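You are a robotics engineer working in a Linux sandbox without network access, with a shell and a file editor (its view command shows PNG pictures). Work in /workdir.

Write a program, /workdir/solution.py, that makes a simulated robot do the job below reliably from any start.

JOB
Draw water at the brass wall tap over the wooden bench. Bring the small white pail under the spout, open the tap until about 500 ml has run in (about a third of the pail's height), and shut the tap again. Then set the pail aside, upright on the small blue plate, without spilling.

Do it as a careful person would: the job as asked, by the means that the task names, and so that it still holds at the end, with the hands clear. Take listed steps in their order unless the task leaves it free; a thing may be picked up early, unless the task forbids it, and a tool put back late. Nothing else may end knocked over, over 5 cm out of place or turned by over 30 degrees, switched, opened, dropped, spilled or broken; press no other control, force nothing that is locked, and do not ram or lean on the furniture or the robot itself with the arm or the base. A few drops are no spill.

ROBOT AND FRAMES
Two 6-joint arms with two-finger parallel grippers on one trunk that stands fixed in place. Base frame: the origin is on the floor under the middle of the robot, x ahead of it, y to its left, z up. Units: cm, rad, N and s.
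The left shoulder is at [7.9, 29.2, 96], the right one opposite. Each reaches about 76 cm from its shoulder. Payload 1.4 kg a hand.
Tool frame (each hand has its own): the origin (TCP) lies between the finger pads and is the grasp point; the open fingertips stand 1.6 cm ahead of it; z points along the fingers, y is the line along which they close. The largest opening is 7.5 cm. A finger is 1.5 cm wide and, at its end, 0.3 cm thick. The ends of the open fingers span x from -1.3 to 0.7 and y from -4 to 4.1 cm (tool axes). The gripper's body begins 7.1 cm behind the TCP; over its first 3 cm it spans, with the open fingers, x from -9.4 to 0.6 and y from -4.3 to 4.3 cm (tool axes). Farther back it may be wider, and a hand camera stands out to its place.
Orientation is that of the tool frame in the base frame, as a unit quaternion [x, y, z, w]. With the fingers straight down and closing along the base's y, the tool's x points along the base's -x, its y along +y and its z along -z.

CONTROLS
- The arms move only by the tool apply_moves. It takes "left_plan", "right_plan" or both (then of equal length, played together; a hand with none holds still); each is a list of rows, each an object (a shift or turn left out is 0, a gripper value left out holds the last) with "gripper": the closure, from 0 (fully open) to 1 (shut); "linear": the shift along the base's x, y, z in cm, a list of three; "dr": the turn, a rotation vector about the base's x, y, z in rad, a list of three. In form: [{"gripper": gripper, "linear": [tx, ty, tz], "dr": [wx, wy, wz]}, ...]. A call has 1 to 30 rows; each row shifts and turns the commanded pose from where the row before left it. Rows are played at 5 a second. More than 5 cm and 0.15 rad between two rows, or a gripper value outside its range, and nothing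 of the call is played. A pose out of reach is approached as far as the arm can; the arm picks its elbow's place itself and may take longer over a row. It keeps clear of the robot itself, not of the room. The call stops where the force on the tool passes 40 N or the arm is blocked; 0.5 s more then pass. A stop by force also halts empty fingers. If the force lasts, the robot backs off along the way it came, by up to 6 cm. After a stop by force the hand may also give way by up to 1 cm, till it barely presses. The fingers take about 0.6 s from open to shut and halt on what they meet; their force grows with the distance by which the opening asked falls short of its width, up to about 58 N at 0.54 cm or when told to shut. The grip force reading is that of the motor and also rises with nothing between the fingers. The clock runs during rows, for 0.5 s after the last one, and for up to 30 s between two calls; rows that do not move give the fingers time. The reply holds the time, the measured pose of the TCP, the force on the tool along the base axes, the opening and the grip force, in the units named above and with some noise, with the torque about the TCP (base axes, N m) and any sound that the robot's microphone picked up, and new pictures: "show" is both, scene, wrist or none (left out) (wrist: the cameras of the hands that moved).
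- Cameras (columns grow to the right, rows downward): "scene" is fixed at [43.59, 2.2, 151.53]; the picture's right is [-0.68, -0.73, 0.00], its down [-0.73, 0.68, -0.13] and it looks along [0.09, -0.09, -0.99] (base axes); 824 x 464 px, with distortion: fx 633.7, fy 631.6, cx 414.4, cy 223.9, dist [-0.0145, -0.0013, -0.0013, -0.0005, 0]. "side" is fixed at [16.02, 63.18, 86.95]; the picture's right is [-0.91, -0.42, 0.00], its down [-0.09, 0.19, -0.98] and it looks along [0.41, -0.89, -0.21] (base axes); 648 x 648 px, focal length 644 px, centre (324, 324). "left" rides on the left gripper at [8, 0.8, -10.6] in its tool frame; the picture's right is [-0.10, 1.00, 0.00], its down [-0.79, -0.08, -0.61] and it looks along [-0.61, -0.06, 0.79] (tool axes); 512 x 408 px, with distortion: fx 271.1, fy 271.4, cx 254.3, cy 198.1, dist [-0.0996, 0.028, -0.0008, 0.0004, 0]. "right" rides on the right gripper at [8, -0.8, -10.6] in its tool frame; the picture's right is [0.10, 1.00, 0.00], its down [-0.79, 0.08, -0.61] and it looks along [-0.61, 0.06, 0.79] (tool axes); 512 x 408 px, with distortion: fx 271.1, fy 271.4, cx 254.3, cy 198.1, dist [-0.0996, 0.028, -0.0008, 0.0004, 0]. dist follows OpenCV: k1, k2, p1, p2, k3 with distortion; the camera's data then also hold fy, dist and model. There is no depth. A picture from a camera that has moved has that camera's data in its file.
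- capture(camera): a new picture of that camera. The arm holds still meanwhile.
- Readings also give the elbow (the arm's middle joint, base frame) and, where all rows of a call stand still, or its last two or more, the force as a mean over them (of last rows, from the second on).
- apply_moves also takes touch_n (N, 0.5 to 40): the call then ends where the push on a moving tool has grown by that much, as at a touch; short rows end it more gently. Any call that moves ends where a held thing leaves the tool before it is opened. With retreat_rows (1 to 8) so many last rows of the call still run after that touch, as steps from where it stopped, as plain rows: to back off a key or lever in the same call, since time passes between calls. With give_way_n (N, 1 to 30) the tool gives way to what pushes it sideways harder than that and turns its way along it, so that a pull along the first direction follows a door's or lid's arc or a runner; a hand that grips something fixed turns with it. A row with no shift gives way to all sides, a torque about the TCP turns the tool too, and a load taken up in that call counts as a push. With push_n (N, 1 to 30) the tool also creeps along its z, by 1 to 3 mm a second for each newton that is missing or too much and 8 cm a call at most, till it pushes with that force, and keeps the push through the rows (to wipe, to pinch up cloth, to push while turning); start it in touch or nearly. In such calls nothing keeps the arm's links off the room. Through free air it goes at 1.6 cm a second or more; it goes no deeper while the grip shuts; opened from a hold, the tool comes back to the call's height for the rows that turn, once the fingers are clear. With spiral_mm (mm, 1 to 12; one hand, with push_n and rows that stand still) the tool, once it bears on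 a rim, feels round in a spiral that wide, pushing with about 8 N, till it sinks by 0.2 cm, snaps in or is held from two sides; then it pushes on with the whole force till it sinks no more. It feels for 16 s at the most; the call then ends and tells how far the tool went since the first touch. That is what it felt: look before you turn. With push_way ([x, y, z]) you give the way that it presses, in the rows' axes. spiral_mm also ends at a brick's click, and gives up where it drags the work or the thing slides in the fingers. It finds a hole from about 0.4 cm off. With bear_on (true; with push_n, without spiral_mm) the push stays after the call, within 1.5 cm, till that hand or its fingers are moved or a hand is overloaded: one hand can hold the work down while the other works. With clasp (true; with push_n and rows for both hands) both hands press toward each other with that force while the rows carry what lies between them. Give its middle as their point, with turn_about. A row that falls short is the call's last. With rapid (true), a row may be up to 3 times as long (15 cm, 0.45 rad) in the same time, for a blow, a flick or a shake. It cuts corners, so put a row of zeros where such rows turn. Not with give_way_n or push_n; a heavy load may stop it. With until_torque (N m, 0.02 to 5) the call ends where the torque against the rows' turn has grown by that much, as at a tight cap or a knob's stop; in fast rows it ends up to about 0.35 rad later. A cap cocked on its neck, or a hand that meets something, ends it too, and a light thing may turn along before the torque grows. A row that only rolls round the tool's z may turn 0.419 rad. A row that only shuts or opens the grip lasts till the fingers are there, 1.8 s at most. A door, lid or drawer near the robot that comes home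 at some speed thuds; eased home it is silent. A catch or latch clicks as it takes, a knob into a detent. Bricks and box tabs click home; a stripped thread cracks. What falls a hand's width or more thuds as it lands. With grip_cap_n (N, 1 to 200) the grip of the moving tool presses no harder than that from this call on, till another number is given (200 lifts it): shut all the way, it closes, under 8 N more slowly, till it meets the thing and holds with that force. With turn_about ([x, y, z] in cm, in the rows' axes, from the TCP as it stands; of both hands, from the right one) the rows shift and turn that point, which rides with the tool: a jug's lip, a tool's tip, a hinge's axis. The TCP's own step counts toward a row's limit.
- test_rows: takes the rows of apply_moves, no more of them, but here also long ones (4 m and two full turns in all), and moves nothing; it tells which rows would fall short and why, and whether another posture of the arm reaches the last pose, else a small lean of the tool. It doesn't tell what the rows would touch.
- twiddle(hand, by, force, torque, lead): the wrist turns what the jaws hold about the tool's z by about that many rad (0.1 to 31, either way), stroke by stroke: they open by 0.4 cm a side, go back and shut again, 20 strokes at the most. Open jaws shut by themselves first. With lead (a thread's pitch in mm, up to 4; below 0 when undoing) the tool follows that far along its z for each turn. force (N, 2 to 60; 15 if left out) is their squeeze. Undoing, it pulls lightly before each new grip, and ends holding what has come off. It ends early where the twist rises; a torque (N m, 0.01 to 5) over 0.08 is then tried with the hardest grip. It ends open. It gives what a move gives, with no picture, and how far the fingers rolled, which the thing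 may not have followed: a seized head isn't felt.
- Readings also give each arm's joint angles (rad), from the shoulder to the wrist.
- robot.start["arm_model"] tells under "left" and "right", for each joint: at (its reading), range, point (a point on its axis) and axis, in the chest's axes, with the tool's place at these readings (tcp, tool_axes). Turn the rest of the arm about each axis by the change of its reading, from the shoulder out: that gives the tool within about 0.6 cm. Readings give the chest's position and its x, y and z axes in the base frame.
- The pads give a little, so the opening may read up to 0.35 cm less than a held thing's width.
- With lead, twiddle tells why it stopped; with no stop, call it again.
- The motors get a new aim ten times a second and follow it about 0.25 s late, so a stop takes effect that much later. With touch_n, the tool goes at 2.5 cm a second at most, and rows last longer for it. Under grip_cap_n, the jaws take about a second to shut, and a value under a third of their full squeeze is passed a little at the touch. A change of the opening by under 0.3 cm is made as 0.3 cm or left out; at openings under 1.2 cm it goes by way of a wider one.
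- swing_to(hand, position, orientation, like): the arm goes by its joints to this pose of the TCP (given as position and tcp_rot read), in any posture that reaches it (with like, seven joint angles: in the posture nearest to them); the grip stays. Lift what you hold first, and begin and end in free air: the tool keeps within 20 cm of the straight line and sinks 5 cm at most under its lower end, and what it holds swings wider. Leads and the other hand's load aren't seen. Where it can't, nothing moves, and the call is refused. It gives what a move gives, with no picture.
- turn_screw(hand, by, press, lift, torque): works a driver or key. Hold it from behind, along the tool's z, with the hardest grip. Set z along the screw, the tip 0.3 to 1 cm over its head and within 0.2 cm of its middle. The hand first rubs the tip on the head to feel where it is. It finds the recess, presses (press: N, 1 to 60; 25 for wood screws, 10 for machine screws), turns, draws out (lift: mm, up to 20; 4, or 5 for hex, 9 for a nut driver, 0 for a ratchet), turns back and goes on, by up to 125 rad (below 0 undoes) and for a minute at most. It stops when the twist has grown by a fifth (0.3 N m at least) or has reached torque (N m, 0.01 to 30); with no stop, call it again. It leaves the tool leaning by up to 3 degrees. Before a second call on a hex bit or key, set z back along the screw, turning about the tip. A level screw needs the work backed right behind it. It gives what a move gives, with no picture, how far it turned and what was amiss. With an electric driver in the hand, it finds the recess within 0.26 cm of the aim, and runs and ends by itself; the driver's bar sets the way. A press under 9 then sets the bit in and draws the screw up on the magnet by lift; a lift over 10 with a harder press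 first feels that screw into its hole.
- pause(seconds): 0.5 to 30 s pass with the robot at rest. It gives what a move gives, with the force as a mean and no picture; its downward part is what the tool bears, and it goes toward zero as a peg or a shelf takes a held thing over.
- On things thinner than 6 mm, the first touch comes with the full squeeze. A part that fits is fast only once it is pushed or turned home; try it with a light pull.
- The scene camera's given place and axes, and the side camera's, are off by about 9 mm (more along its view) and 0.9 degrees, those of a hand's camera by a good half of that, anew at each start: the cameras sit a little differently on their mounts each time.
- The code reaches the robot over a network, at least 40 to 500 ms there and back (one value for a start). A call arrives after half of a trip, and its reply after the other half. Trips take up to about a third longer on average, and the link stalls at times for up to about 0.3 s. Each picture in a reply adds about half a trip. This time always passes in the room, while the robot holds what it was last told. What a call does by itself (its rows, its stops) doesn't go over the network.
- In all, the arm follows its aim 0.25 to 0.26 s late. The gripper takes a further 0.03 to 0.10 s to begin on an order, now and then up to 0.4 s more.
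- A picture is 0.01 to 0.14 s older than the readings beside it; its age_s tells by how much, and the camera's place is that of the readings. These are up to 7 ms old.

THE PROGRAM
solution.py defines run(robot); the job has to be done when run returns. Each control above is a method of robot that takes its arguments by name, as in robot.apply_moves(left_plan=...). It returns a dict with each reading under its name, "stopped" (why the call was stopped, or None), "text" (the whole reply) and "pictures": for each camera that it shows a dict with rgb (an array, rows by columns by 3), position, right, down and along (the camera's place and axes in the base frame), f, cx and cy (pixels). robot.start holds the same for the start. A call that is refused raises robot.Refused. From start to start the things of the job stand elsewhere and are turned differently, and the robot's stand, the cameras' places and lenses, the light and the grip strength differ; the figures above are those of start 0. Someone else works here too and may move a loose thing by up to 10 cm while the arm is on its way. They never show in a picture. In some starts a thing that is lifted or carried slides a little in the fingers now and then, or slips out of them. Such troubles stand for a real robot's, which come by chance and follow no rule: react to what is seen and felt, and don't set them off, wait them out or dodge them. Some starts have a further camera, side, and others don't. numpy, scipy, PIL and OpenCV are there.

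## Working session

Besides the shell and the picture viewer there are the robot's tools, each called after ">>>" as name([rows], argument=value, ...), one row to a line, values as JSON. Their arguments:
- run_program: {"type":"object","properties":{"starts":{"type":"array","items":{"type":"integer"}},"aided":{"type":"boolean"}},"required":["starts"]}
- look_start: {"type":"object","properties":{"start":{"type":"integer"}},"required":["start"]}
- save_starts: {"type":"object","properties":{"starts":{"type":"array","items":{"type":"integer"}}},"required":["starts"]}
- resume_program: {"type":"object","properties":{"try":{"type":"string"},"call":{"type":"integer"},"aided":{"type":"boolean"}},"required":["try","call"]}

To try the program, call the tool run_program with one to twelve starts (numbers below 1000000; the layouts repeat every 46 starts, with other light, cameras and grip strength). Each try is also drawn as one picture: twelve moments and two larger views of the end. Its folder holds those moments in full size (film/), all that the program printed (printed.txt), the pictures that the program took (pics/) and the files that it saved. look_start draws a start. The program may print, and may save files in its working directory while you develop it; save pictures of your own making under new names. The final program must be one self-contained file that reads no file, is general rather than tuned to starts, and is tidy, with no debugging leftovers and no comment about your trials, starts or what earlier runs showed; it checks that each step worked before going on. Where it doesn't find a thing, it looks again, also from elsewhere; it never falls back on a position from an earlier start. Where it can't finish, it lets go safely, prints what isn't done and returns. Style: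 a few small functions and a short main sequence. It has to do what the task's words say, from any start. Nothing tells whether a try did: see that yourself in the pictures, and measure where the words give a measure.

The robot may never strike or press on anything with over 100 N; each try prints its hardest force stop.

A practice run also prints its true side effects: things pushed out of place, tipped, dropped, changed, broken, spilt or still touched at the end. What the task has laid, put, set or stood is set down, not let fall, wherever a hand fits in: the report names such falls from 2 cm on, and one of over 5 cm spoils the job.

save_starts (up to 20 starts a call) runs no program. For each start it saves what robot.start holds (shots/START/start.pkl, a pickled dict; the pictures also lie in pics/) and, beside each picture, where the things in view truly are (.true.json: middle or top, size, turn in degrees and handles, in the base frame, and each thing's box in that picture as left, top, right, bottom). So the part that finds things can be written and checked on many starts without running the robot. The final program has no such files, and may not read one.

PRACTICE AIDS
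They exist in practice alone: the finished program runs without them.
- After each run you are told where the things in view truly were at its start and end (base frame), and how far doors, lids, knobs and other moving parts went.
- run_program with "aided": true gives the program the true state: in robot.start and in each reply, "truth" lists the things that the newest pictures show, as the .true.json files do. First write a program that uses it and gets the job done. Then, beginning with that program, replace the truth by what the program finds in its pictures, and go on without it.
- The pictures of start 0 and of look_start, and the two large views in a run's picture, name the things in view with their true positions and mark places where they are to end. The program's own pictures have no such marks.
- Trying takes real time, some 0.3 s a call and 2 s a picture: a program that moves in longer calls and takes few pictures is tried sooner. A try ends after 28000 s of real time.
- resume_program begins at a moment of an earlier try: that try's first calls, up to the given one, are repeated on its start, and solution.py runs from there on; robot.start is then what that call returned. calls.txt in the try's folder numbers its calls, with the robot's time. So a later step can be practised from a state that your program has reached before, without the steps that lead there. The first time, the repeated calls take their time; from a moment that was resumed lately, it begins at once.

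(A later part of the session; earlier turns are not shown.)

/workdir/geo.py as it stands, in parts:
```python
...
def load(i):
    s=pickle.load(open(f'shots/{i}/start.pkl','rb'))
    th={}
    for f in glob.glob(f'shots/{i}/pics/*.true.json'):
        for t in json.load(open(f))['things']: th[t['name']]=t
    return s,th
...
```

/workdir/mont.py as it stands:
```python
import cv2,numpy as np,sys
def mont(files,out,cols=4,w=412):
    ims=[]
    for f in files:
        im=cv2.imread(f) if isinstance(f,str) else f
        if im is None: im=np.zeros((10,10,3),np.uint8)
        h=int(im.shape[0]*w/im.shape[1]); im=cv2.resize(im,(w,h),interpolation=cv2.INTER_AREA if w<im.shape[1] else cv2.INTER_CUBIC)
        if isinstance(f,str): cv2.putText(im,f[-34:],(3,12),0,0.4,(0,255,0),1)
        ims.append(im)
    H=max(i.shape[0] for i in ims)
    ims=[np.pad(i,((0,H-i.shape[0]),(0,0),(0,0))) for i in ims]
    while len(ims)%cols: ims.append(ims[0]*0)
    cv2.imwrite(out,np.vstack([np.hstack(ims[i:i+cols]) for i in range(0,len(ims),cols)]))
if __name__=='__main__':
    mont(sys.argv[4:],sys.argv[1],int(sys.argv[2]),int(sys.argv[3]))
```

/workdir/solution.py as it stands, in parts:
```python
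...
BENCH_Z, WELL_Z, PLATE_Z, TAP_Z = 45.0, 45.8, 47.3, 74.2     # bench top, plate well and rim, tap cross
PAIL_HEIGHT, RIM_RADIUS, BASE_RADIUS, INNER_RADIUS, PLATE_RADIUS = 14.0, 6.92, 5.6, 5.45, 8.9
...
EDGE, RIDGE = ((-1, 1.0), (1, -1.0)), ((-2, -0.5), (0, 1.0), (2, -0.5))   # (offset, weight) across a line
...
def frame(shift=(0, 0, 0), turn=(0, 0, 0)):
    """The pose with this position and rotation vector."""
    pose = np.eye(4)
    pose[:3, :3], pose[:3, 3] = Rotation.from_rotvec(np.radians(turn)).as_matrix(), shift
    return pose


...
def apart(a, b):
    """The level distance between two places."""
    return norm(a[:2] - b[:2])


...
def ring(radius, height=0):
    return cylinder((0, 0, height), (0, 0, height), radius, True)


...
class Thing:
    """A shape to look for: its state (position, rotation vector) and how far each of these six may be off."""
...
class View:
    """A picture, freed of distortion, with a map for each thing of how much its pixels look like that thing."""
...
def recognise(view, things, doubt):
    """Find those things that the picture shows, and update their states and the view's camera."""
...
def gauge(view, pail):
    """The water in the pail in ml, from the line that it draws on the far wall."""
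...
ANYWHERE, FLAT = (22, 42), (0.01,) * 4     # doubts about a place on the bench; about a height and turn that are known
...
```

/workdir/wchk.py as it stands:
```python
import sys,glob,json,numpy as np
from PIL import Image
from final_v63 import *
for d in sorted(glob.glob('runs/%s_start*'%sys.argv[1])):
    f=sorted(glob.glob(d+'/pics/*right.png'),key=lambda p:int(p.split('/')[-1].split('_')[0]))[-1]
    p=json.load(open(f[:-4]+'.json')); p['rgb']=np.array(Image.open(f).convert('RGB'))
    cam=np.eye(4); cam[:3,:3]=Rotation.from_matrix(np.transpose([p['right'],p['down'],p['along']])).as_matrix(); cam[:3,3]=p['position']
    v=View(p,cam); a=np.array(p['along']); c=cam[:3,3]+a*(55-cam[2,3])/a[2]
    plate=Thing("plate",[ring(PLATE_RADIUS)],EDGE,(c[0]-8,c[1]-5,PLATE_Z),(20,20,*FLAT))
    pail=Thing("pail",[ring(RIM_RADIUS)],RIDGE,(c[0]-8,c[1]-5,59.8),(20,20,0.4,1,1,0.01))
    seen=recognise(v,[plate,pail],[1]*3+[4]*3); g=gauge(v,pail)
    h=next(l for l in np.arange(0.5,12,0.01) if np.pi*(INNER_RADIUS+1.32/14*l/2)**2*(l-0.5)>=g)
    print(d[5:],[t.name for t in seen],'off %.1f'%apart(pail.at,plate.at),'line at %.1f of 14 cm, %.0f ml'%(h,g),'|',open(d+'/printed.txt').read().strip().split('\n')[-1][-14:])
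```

>>> run_program(starts=[6102,6110,6048,6049,6050,6051,6052,6053,6054,6055,6056,6057])

```text
start 6102: the program ran to its end; ended at 324 s after 197 calls; force stops 0; side effects: none; picture: runs/071_start6102/film.png
truly, at the start (base frame, cm): small berry pail middle [35.9, -34.6, 52.0], turned -81.0 degrees; side plate middle [39.3, -3.9, 46.2], turned 25.0 degrees; shower flow control middle [58.9, -27.5, 104.0], turned to 0.0 degrees (shut 0.0, open 90.0); shower heat control middle [58.9, -52.5, 104.0], turned to 0.0 degrees (shut 0.0, open 180.0); tap head middle [59.1, -5.0, 73.5], turned to 0.0 degrees (shut 0.0, open 85.0)
truly, at the end (base frame, cm): small berry pail middle [39.7, -5.3, 52.7], turned -48.0 degrees; side plate middle [39.6, -5.0, 46.2], turned 28.0 degrees; shower flow control middle [58.9, -27.5, 104.0], turned to 0.0 degrees (shut 0.0, open 90.0); tap head middle [59.1, -5.0, 73.5], turned to -0.0 degrees (shut 0.0, open 85.0); shower heat control middle [58.9, -52.5, 104.0], turned to 0.0 degrees (shut 0.0, open 180.0)
truly, parts that move: shower flow control turns from 0 (shut) to 90 (open) degrees: 0 at the start, 0 to 0 on the way, 0 at the end; shower heat control turns from 0 (shut) to 180 (open) degrees: 0 at the start, 0 to 0 on the way, 0 at the end; tap head turns from 0 (shut) to 85 (open) degrees: 0 at the start, 0 to 30.5 on the way, -0 at the end
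Done: the pail stands on the plate with about 501 ml.

start 6110: the program ran to its end; ended at 326 s after 184 calls; force stops 0; side effects: none; picture: runs/071_start6110/film.png
truly, at the start (base frame, cm): small berry pail middle [38.0, -40.5, 52.0], turned -123.0 degrees; side plate middle [43.1, 9.0, 46.2], turned -154.0 degrees; shower flow control middle [58.9, -22.5, 104.0], turned to 0.0 degrees (shut 0.0, open 90.0); tap head middle [59.1, 0.0, 73.5], turned to 0.0 degrees (shut 0.0, open 85.0); shower heat control middle [58.9, -47.5, 104.0], turned to 0.0 degrees (shut 0.0, open 180.0)
truly, at the end (base frame, cm): small berry pail middle [43.3, 8.8, 52.7], turned -77.0 degrees; side plate middle [43.1, 9.0, 46.2], turned -154.0 degrees; shower flow control middle [58.9, -22.5, 104.0], turned to 0.0 degrees (shut 0.0, open 90.0); shower heat control middle [58.9, -47.5, 104.0], turned to 0.0 degrees (shut 0.0, open 180.0); tap head middle [59.1, 0.0, 73.5], turned to -0.0 degrees (shut 0.0, open 85.0)
truly, parts that move: shower flow control turns from 0 (shut) to 90 (open) degrees: 0 at the start, 0 to 0 on the way, 0 at the end; tap head turns from 0 (shut) to 85 (open) degrees: 0 at the start, 0 to 31 on the way, -0 at the end; shower heat control turns from 0 (shut) to 180 (open) degrees: 0 at the start, 0 to 0 on the way, 0 at the end
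Done: the pail stands on the plate with about 496 ml.

start 6048: the program ran to its end; ended at 319 s after 191 calls; force stops 0; side effects: none; picture: runs/071_start6048/film.png
truly, at the start (base frame, cm): small berry pail middle [60.0, -25.3, 52.0], turned 131.0 degrees; side plate middle [53.5, 6.7, 46.2], turned 44.0 degrees; shower flow control middle [68.9, -22.5, 104.0], turned to 0.0 degrees (shut 0.0, open 90.0); tap head middle [69.1, 0.0, 73.5], turned to 0.0 degrees (shut 0.0, open 85.0)
truly, at the end (base frame, cm): small berry pail middle [54.6, 5.6, 53.0], turned 171.0 degrees; side plate middle [54.3, 5.8, 46.2], turned 47.0 degrees; shower flow control middle [68.9, -22.5, 104.0], turned to 0.0 degrees (shut 0.0, open 90.0)
truly, parts that move: shower flow control turns from 0 (shut) to 90 (open) degrees: 0 at the start, 0 to 0 on the way, 0 at the end; tap head turns from 0 (shut) to 85 (open) degrees: 0 at the start, 0 to 31.6 on the way, -0 at the end; shower heat control turns from 0 (shut) to 180 (open) degrees: 0 at the start, 0 to 0 on the way, 0 at the end
Done: the pail stands on the plate with about 506 ml.

start 6049: the program ran to its end; ended at 342 s after 187 calls; force stops 0; side effects: none; picture: runs/071_start6049/film.png
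truly, at the start (base frame, cm): small berry pail middle [48.4, -13.9, 52.0], turned 101.0 degrees; side plate middle [45.9, 7.6, 46.2], turned -160.0 degrees; shower flow control middle [63.9, -22.5, 104.0], turned to 0.0 degrees (shut 0.0, open 90.0); tap head middle [64.1, 0.0, 73.5], turned to 0.0 degrees (shut 0.0, open 85.0)
truly, at the end (base frame, cm): small berry pail middle [46.4, 7.2, 52.7], turned 113.0 degrees; side plate middle [46.1, 7.3, 46.2], turned -159.0 degrees; shower flow control middle [63.9, -22.5, 104.0], turned to 0.0 degrees (shut 0.0, open 90.0)
truly, parts that move: shower flow control turns from 0 (shut) to 90 (open) degrees: 0 at the start, 0 to 0 on the way, 0 at the end; tap head turns from 0 (shut) to 85 (open) degrees: 0 at the start, 0 to 31.1 on the way, -0 at the end
Setback: the pail has slid too far in the fingers.
Done: the pail stands on the plate with about 503 ml.

start 6050: the program ran to its end; ended at 356 s after 197 calls; force stops 0; side effects: none; picture: runs/071_start6050/film.png
truly, at the start (base frame, cm): small berry pail middle [53.0, -22.4, 52.0], turned 91.0 degrees; side plate middle [53.7, 3.4, 46.2], turned -139.0 degrees; shower flow control middle [63.9, -22.5, 104.0], turned to 0.0 degrees (shut 0.0, open 90.0); tap head middle [64.1, 0.0, 73.5], turned to 0.0 degrees (shut 0.0, open 85.0); shower heat control middle [63.9, -47.5, 104.0], turned to 0.0 degrees (shut 0.0, open 180.0)
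truly, at the end (base frame, cm): small berry pail middle [52.1, 1.2, 52.7], turned 141.0 degrees; side plate middle [52.1, 1.3, 46.2], turned -136.0 degrees; shower flow control middle [63.9, -22.5, 104.0], turned to 0.0 degrees (shut 0.0, open 90.0); shower heat control middle [63.9, -47.5, 104.0], turned to 0.0 degrees (shut 0.0, open 180.0)
truly, parts that move: shower flow control turns from 0 (shut) to 90 (open) degrees: 0 at the start, 0 to 0 on the way, 0 at the end; tap head turns from 0 (shut) to 85 (open) degrees: 0 at the start, 0 to 32.1 on the way, -0 at the end; shower heat control turns from 0 (shut) to 180 (open) degrees: 0 at the start, 0 to 0 on the way, 0 at the end
Setback: the pail is not where it was.
Done: the pail stands on the plate with about 506 ml.

start 6051: the program ran to its end; ended at 316 s after 185 calls; force stops 0; side effects: none; picture: runs/071_start6051/film.png
truly, at the start (base frame, cm): small berry pail middle [45.3, -13.2, 52.0], turned -111.0 degrees; side plate middle [56.6, 19.4, 46.2], turned 2.0 degrees; tap head middle [69.1, 0.0, 73.5], turned to 0.0 degrees (shut 0.0, open 85.0); shower flow control middle [68.9, -22.5, 104.0], turned to 0.0 degrees (shut 0.0, open 90.0)
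truly, at the end (base frame, cm): small berry pail middle [57.4, 19.0, 52.7], turned -89.0 degrees; side plate middle [57.3, 19.0, 46.2], turned 3.0 degrees; shower flow control middle [68.9, -22.5, 104.0], turned to 0.0 degrees (shut 0.0, open 90.0)
truly, parts that move: tap head turns from 0 (shut) to 85 (open) degrees: 0 at the start, 0 to 30.4 on the way, -0 at the end; shower flow control turns from 0 (shut) to 90 (open) degrees: 0 at the start, 0 to 0 on the way, 0 at the end
Done: the pail stands on the plate with about 508 ml.

start 6052: the program ran to its end; ended at 309 s after 179 calls; force stops 0; side effects: none; picture: runs/071_start6052/film.png
truly, at the start (base frame, cm): small berry pail middle [55.0, -26.1, 52.0], turned 6.0 degrees; side plate middle [42.2, 3.6, 46.2], turned 37.0 degrees; shower flow control middle [63.9, -27.5, 104.0], turned to 0.0 degrees (shut 0.0, open 90.0); tap head middle [64.1, -5.0, 73.5], turned to 0.0 degrees (shut 0.0, open 85.0); shower heat control middle [63.9, -52.5, 104.0], turned to 0.0 degrees (shut 0.0, open 180.0)
truly, at the end (base frame, cm): small berry pail middle [42.6, 3.0, 52.7], turned 58.0 degrees; side plate middle [42.4, 3.2, 46.2], turned 39.0 degrees; shower flow control middle [63.9, -27.5, 104.0], turned to 0.0 degrees (shut 0.0, open 90.0); tap head middle [64.1, -5.0, 73.5], turned to -0.0 degrees (shut 0.0, open 85.0); shower heat control middle [63.9, -52.5, 104.0], turned to 0.0 degrees (shut 0.0, open 180.0)
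truly, parts that move: shower flow control turns from 0 (shut) to 90 (open) degrees: 0 at the start, 0 to 0 on the way, 0 at the end; tap head turns from 0 (shut) to 85 (open) degrees: 0 at the start, 0 to 30.6 on the way, -0 at the end; shower heat control turns from 0 (shut) to 180 (open) degrees: 0 at the start, 0 to 0 on the way, 0 at the end
Done: the pail stands on the plate with about 508 ml.

start 6053: the program ran to its end; ended at 347 s after 198 calls; force stops 0; side effects: none; picture: runs/071_start6053/film.png
truly, at the start (base frame, cm): small berry pail middle [44.6, -24.1, 52.0], turned -35.0 degrees; side plate middle [43.0, 9.3, 46.2], turned 37.0 degrees; shower flow control middle [63.9, -22.5, 104.0], turned to 0.0 degrees (shut 0.0, open 90.0); tap head middle [64.1, 0.0, 73.5], turned to 0.0 degrees (shut 0.0, open 85.0)
truly, at the end (base frame, cm): small berry pail middle [43.0, 9.4, 52.7], turned -24.0 degrees; side plate middle [43.0, 9.2, 46.2], turned 37.0 degrees; shower flow control middle [63.9, -22.5, 104.0], turned to 0.0 degrees (shut 0.0, open 90.0)
truly, parts that move: shower flow control turns from 0 (shut) to 90 (open) degrees: 0 at the start, 0 to 0 on the way, 0 at the end; tap head turns from 0 (shut) to 85 (open) degrees: 0 at the start, 0 to 32 on the way, -0 at the end
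Done: the pail stands on the plate with about 499 ml.

start 6054: the program ran to its end; ended at 360 s after 206 calls; force stops 0; side effects: none; picture: runs/071_start6054/film.png
truly, at the start (base frame, cm): small berry pail middle [40.1, -19.6, 52.0], turned -80.0 degrees; side plate middle [46.3, 1.9, 46.2], turned 79.0 degrees; shower flow control middle [63.9, -22.5, 104.0], turned to 0.0 degrees (shut 0.0, open 90.0); tap head middle [64.1, 0.0, 73.5], turned to 0.0 degrees (shut 0.0, open 85.0); shower heat control middle [63.9, -47.5, 104.0], turned to 0.0 degrees (shut 0.0, open 180.0)
truly, at the end (base frame, cm): small berry pail middle [47.5, 0.5, 53.0], turned -96.0 degrees; side plate middle [47.4, 0.8, 46.2], turned 81.0 degrees; shower flow control middle [63.9, -22.5, 104.0], turned to 0.0 degrees (shut 0.0, open 90.0); shower heat control middle [63.9, -47.5, 104.0], turned to 0.0 degrees (shut 0.0, open 180.0)
truly, parts that move: shower flow control turns from 0 (shut) to 90 (open) degrees: 0 at the start, 0 to 0 on the way, 0 at the end; tap head turns from 0 (shut) to 85 (open) degrees: 0 at the start, 0 to 30.5 on the way, -0 at the end; shower heat control turns from 0 (shut) to 180 (open) degrees: 0 at the start, 0 to 0 on the way, 0 at the end
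Setback: the pail has slid too far in the fingers.
Done: the pail stands on the plate with about 494 ml.

start 6055: the program ran to its end; ended at 324 s after 200 calls; force stops 0; side effects: none; picture: runs/071_start6055/film.png
truly, at the start (base frame, cm): small berry pail middle [37.9, -26.2, 52.0], turned 98.0 degrees; side plate middle [46.5, -1.8, 46.2], turned -107.0 degrees; shower flow control middle [58.9, -22.5, 104.0], turned to 0.0 degrees (shut 0.0, open 90.0); tap head middle [59.1, 0.0, 73.5], turned to 0.0 degrees (shut 0.0, open 85.0); shower heat control middle [58.9, -47.5, 104.0], turned to 0.0 degrees (shut 0.0, open 180.0)
truly, at the end (base frame, cm): small berry pail middle [47.0, -3.1, 52.7], turned 157.0 degrees; side plate middle [47.0, -3.0, 46.2], turned -101.0 degrees; shower flow control middle [58.9, -22.5, 104.0], turned to 0.0 degrees (shut 0.0, open 90.0); shower heat control middle [58.9, -47.5, 104.0], turned to 0.0 degrees (shut 0.0, open 180.0); tap head middle [59.1, 0.0, 73.5], turned to -0.0 degrees (shut 0.0, open 85.0)
truly, parts that move: shower flow control turns from 0 (shut) to 90 (open) degrees: 0 at the start, 0 to 0 on the way, 0 at the end; tap head turns from 0 (shut) to 85 (open) degrees: 0 at the start, 0 to 32 on the way, -0 at the end; shower heat control turns from 0 (shut) to 180 (open) degrees: 0 at the start, 0 to 0 on the way, 0 at the end
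Done: the pail stands on the plate with about 501 ml.

start 6056: the program ran to its end; ended at 333 s after 186 calls; force stops 0; side effects: none; picture: runs/071_start6056/film.png
truly, at the start (base frame, cm): small berry pail middle [35.9, -34.6, 52.0], turned -81.0 degrees; side plate middle [39.3, -3.9, 46.2], turned 25.0 degrees; shower flow control middle [58.9, -27.5, 104.0], turned to 0.0 degrees (shut 0.0, open 90.0); tap head middle [59.1, -5.0, 73.5], turned to 0.0 degrees (shut 0.0, open 85.0); shower heat control middle [58.9, -52.5, 104.0], turned to 0.0 degrees (shut 0.0, open 180.0)
truly, at the end (base frame, cm): small berry pail middle [40.4, -5.6, 53.0], turned -52.0 degrees; side plate middle [40.3, -5.4, 46.2], turned 26.0 degrees; shower flow control middle [58.9, -27.5, 104.0], turned to 0.0 degrees (shut 0.0, open 90.0); tap head middle [59.1, -5.0, 73.5], turned to -0.0 degrees (shut 0.0, open 85.0); shower heat control middle [58.9, -52.5, 104.0], turned to 0.0 degrees (shut 0.0, open 180.0)
truly, parts that move: shower flow control turns from 0 (shut) to 90 (open) degrees: 0 at the start, 0 to 0 on the way, 0 at the end; tap head turns from 0 (shut) to 85 (open) degrees: 0 at the start, 0 to 30.8 on the way, -0 at the end; shower heat control turns from 0 (shut) to 180 (open) degrees: 0 at the start, 0 to 0 on the way, 0 at the end
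Done: the pail stands on the plate with about 501 ml.

start 6057: the program ran to its end; ended at 275 s after 168 calls; force stops 0; side effects: none; picture: runs/071_start6057/film.png
truly, at the start (base frame, cm): small berry pail middle [53.9, -11.4, 52.0], turned 137.0 degrees; side plate middle [51.7, 12.3, 46.2], turned -91.0 degrees; shower flow control middle [63.9, -17.5, 104.0], turned to 0.0 degrees (shut 0.0, open 90.0); tap head middle [64.1, 5.0, 73.5], turned to 0.0 degrees (shut 0.0, open 85.0); shower heat control middle [63.9, -42.5, 104.0], turned to 0.0 degrees (shut 0.0, open 180.0)
truly, at the end (base frame, cm): small berry pail middle [52.9, 11.2, 52.9], turned 166.0 degrees; side plate middle [52.8, 11.4, 46.2], turned -88.0 degrees; shower flow control middle [63.9, -17.5, 104.0], turned to 0.0 degrees (shut 0.0, open 90.0); shower heat control middle [63.9, -42.5, 104.0], turned to 0.0 degrees (shut 0.0, open 180.0)
truly, parts that move: shower flow control turns from 0 (shut) to 90 (open) degrees: 0 at the start, 0 to 0 on the way, 0 at the end; tap head turns from 0 (shut) to 85 (open) degrees: 0 at the start, 0 to 30.8 on the way, -0 at the end; shower heat control turns from 0 (shut) to 180 (open) degrees: 0 at the start, 0 to 0 on the way, 0 at the end
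Done: the pail stands on the plate with about 501 ml.
```

```bash
cd /workdir && python wchk.py 071; last(){ ls runs/$1/pics/*right.png | sort -t/ -k4 -n | tail -1; }; f="$(last 070_start6041) $(last 070_start6047)"; for s in 6102 6110 6048 6049 6050 6051 6052 6053 6054 6055 6056 6057; do f="$f $(last 071_start$s)"; done; python mont.py v/a.png 5 400 $f
```

```text
071_start6048 ['plate', 'pail'] off 0.5 line at 5.7 of 14 cm, 529 ml |  about 506 ml.
071_start6049 ['plate', 'pail'] off 0.7 line at 5.4 of 14 cm, 495 ml |  about 503 ml.
071_start6050 ['plate', 'pail'] off 0.4 line at 5.6 of 14 cm, 518 ml |  about 506 ml.
071_start6051 ['plate', 'pail'] off 0.5 line at 5.5 of 14 cm, 506 ml |  about 508 ml.
071_start6052 ['plate', 'pail'] off 0.6 line at 5.5 of 14 cm, 506 ml |  about 508 ml.
071_start6053 ['plate', 'pail'] off 0.9 line at 5.5 of 14 cm, 512 ml |  about 499 ml.
071_start6054 ['plate', 'pail'] off 0.6 line at 5.2 of 14 cm, 473 ml |  about 494 ml.
071_start6055 ['plate', 'pail'] off 0.2 line at 5.7 of 14 cm, 534 ml |  about 501 ml.
071_start6056 ['plate', 'pail'] off 0.2 line at 5.6 of 14 cm, 518 ml |  about 501 ml.
071_start6057 ['plate', 'pail'] off 0.2 line at 5.6 of 14 cm, 523 ml |  about 501 ml.
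071_start6102 ['plate', 'pail'] off 0.3 line at 5.4 of 14 cm, 501 ml |  about 501 ml.
071_start6110 ['plate', 'pail'] off 0.3 line at 5.5 of 14 cm, 506 ml |  about 496 ml.
```

View /workdir/v/a.png

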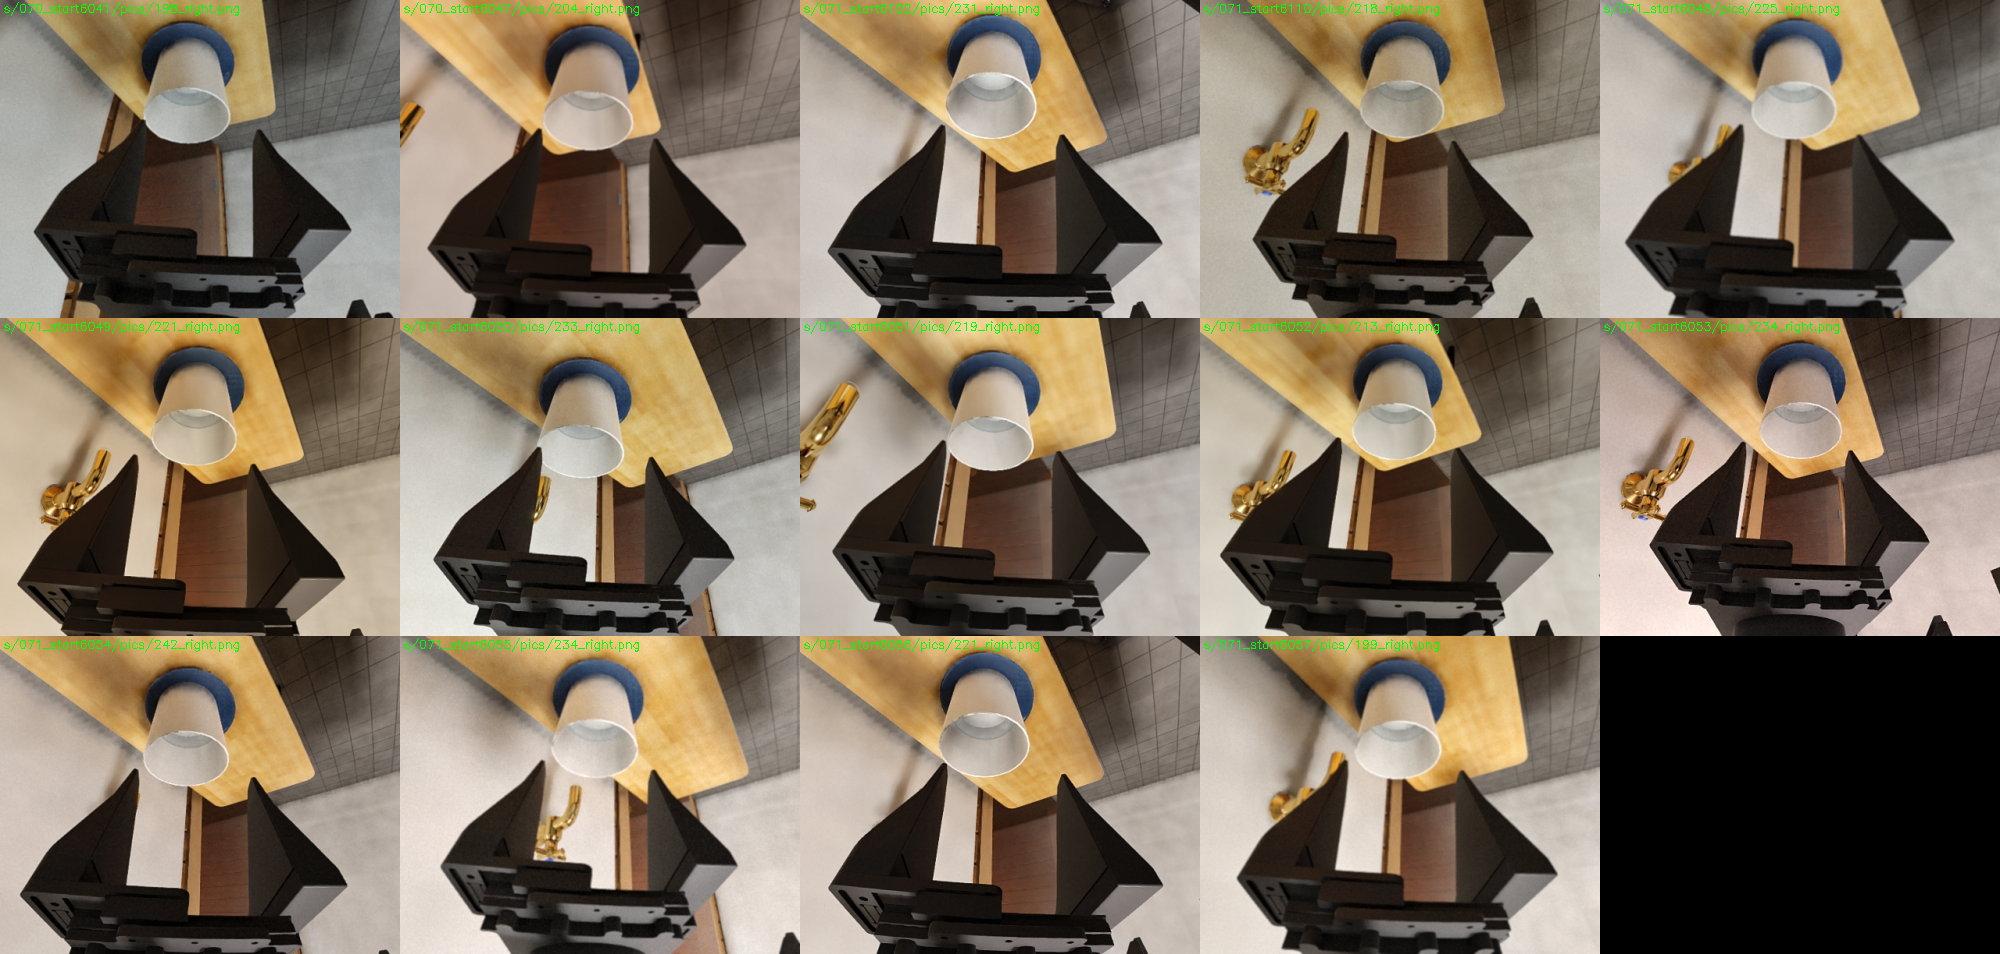

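```bash
cd /workdir && python - <<'EOF'
import json,numpy as np
from PIL import Image
from final_v63 import *
f='runs/070_start6041/pics/198_right.png'
import glob; f=sorted(glob.glob('runs/070_start6041/pics/*right.png'))[-1]
p=json.load(open(f[:-4]+'.json')); p['rgb']=np.array(Image.open(f).convert('RGB'))
cam=np.eye(4); cam[:3,:3]=Rotation.from_matrix(np.transpose([p['right'],p['down'],p['along']])).as_matrix(); cam[:3,3]=p['position']
for t in (-10,-5,5,10):
    v=View(p,cam@frame(turn=(t,0,0)))
    plate=Thing("plate",[ring(PLATE_RADIUS)],EDGE,(52,23,PLATE_Z),(20,20,*FLAT))
    pail=Thing("pail",[ring(RIM_RADIUS)],RIDGE,(52,23,59.8),(20,20,0.4,1,1,0.01))
    seen=recognise(v,[plate,pail],[1]*3+[6]*3)
    print(t,[x.name for x in seen],'off %.1f'%apart(pail.at,plate.at),'%.0f ml'%gauge(v,pail))
EOF
cmp solution.py final_v63.py && cmp solution.py runs/071_start6057/solution.py && echo same-as-last-run
grep -n "open(\|pickle\|truth\|print(" solution.py; awk 'length>120' solution.py | wc -l; grep -h Setback runs/06[39]_*/printed.txt runs/07[01]_*/printed.txt | cut -c1-60 | sort | uniq -c; grep -L "^Done" runs/06[39]_*/printed.txt runs/07[01]_*/printed.txt
```

```text
-10 ['plate', 'pail'] off 0.6 529 ml
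-5 ['plate', 'pail'] off 0.6 529 ml
5 ['plate', 'pail'] off 0.6 529 ml
10 ['plate', 'pail'] off 0.7 523 ml
same-as-last-run
814:            print(f"Setback: {trouble}.")
821:    print(f"NOT DONE: {undone}." if undone else f"Done: the pail stands on the plate with about {job.volume:.0f} ml.")
0
      1 Setback: the left arm stopped in row 8 (left hand): the arm 
      2 Setback: the left arm stopped in row 9 (left hand): the arm 
      1 Setback: the pail did not get to its place.
      3 Setback: the pail has slid too far in the fingers.
      2 Setback: the pail is not where it was.
```

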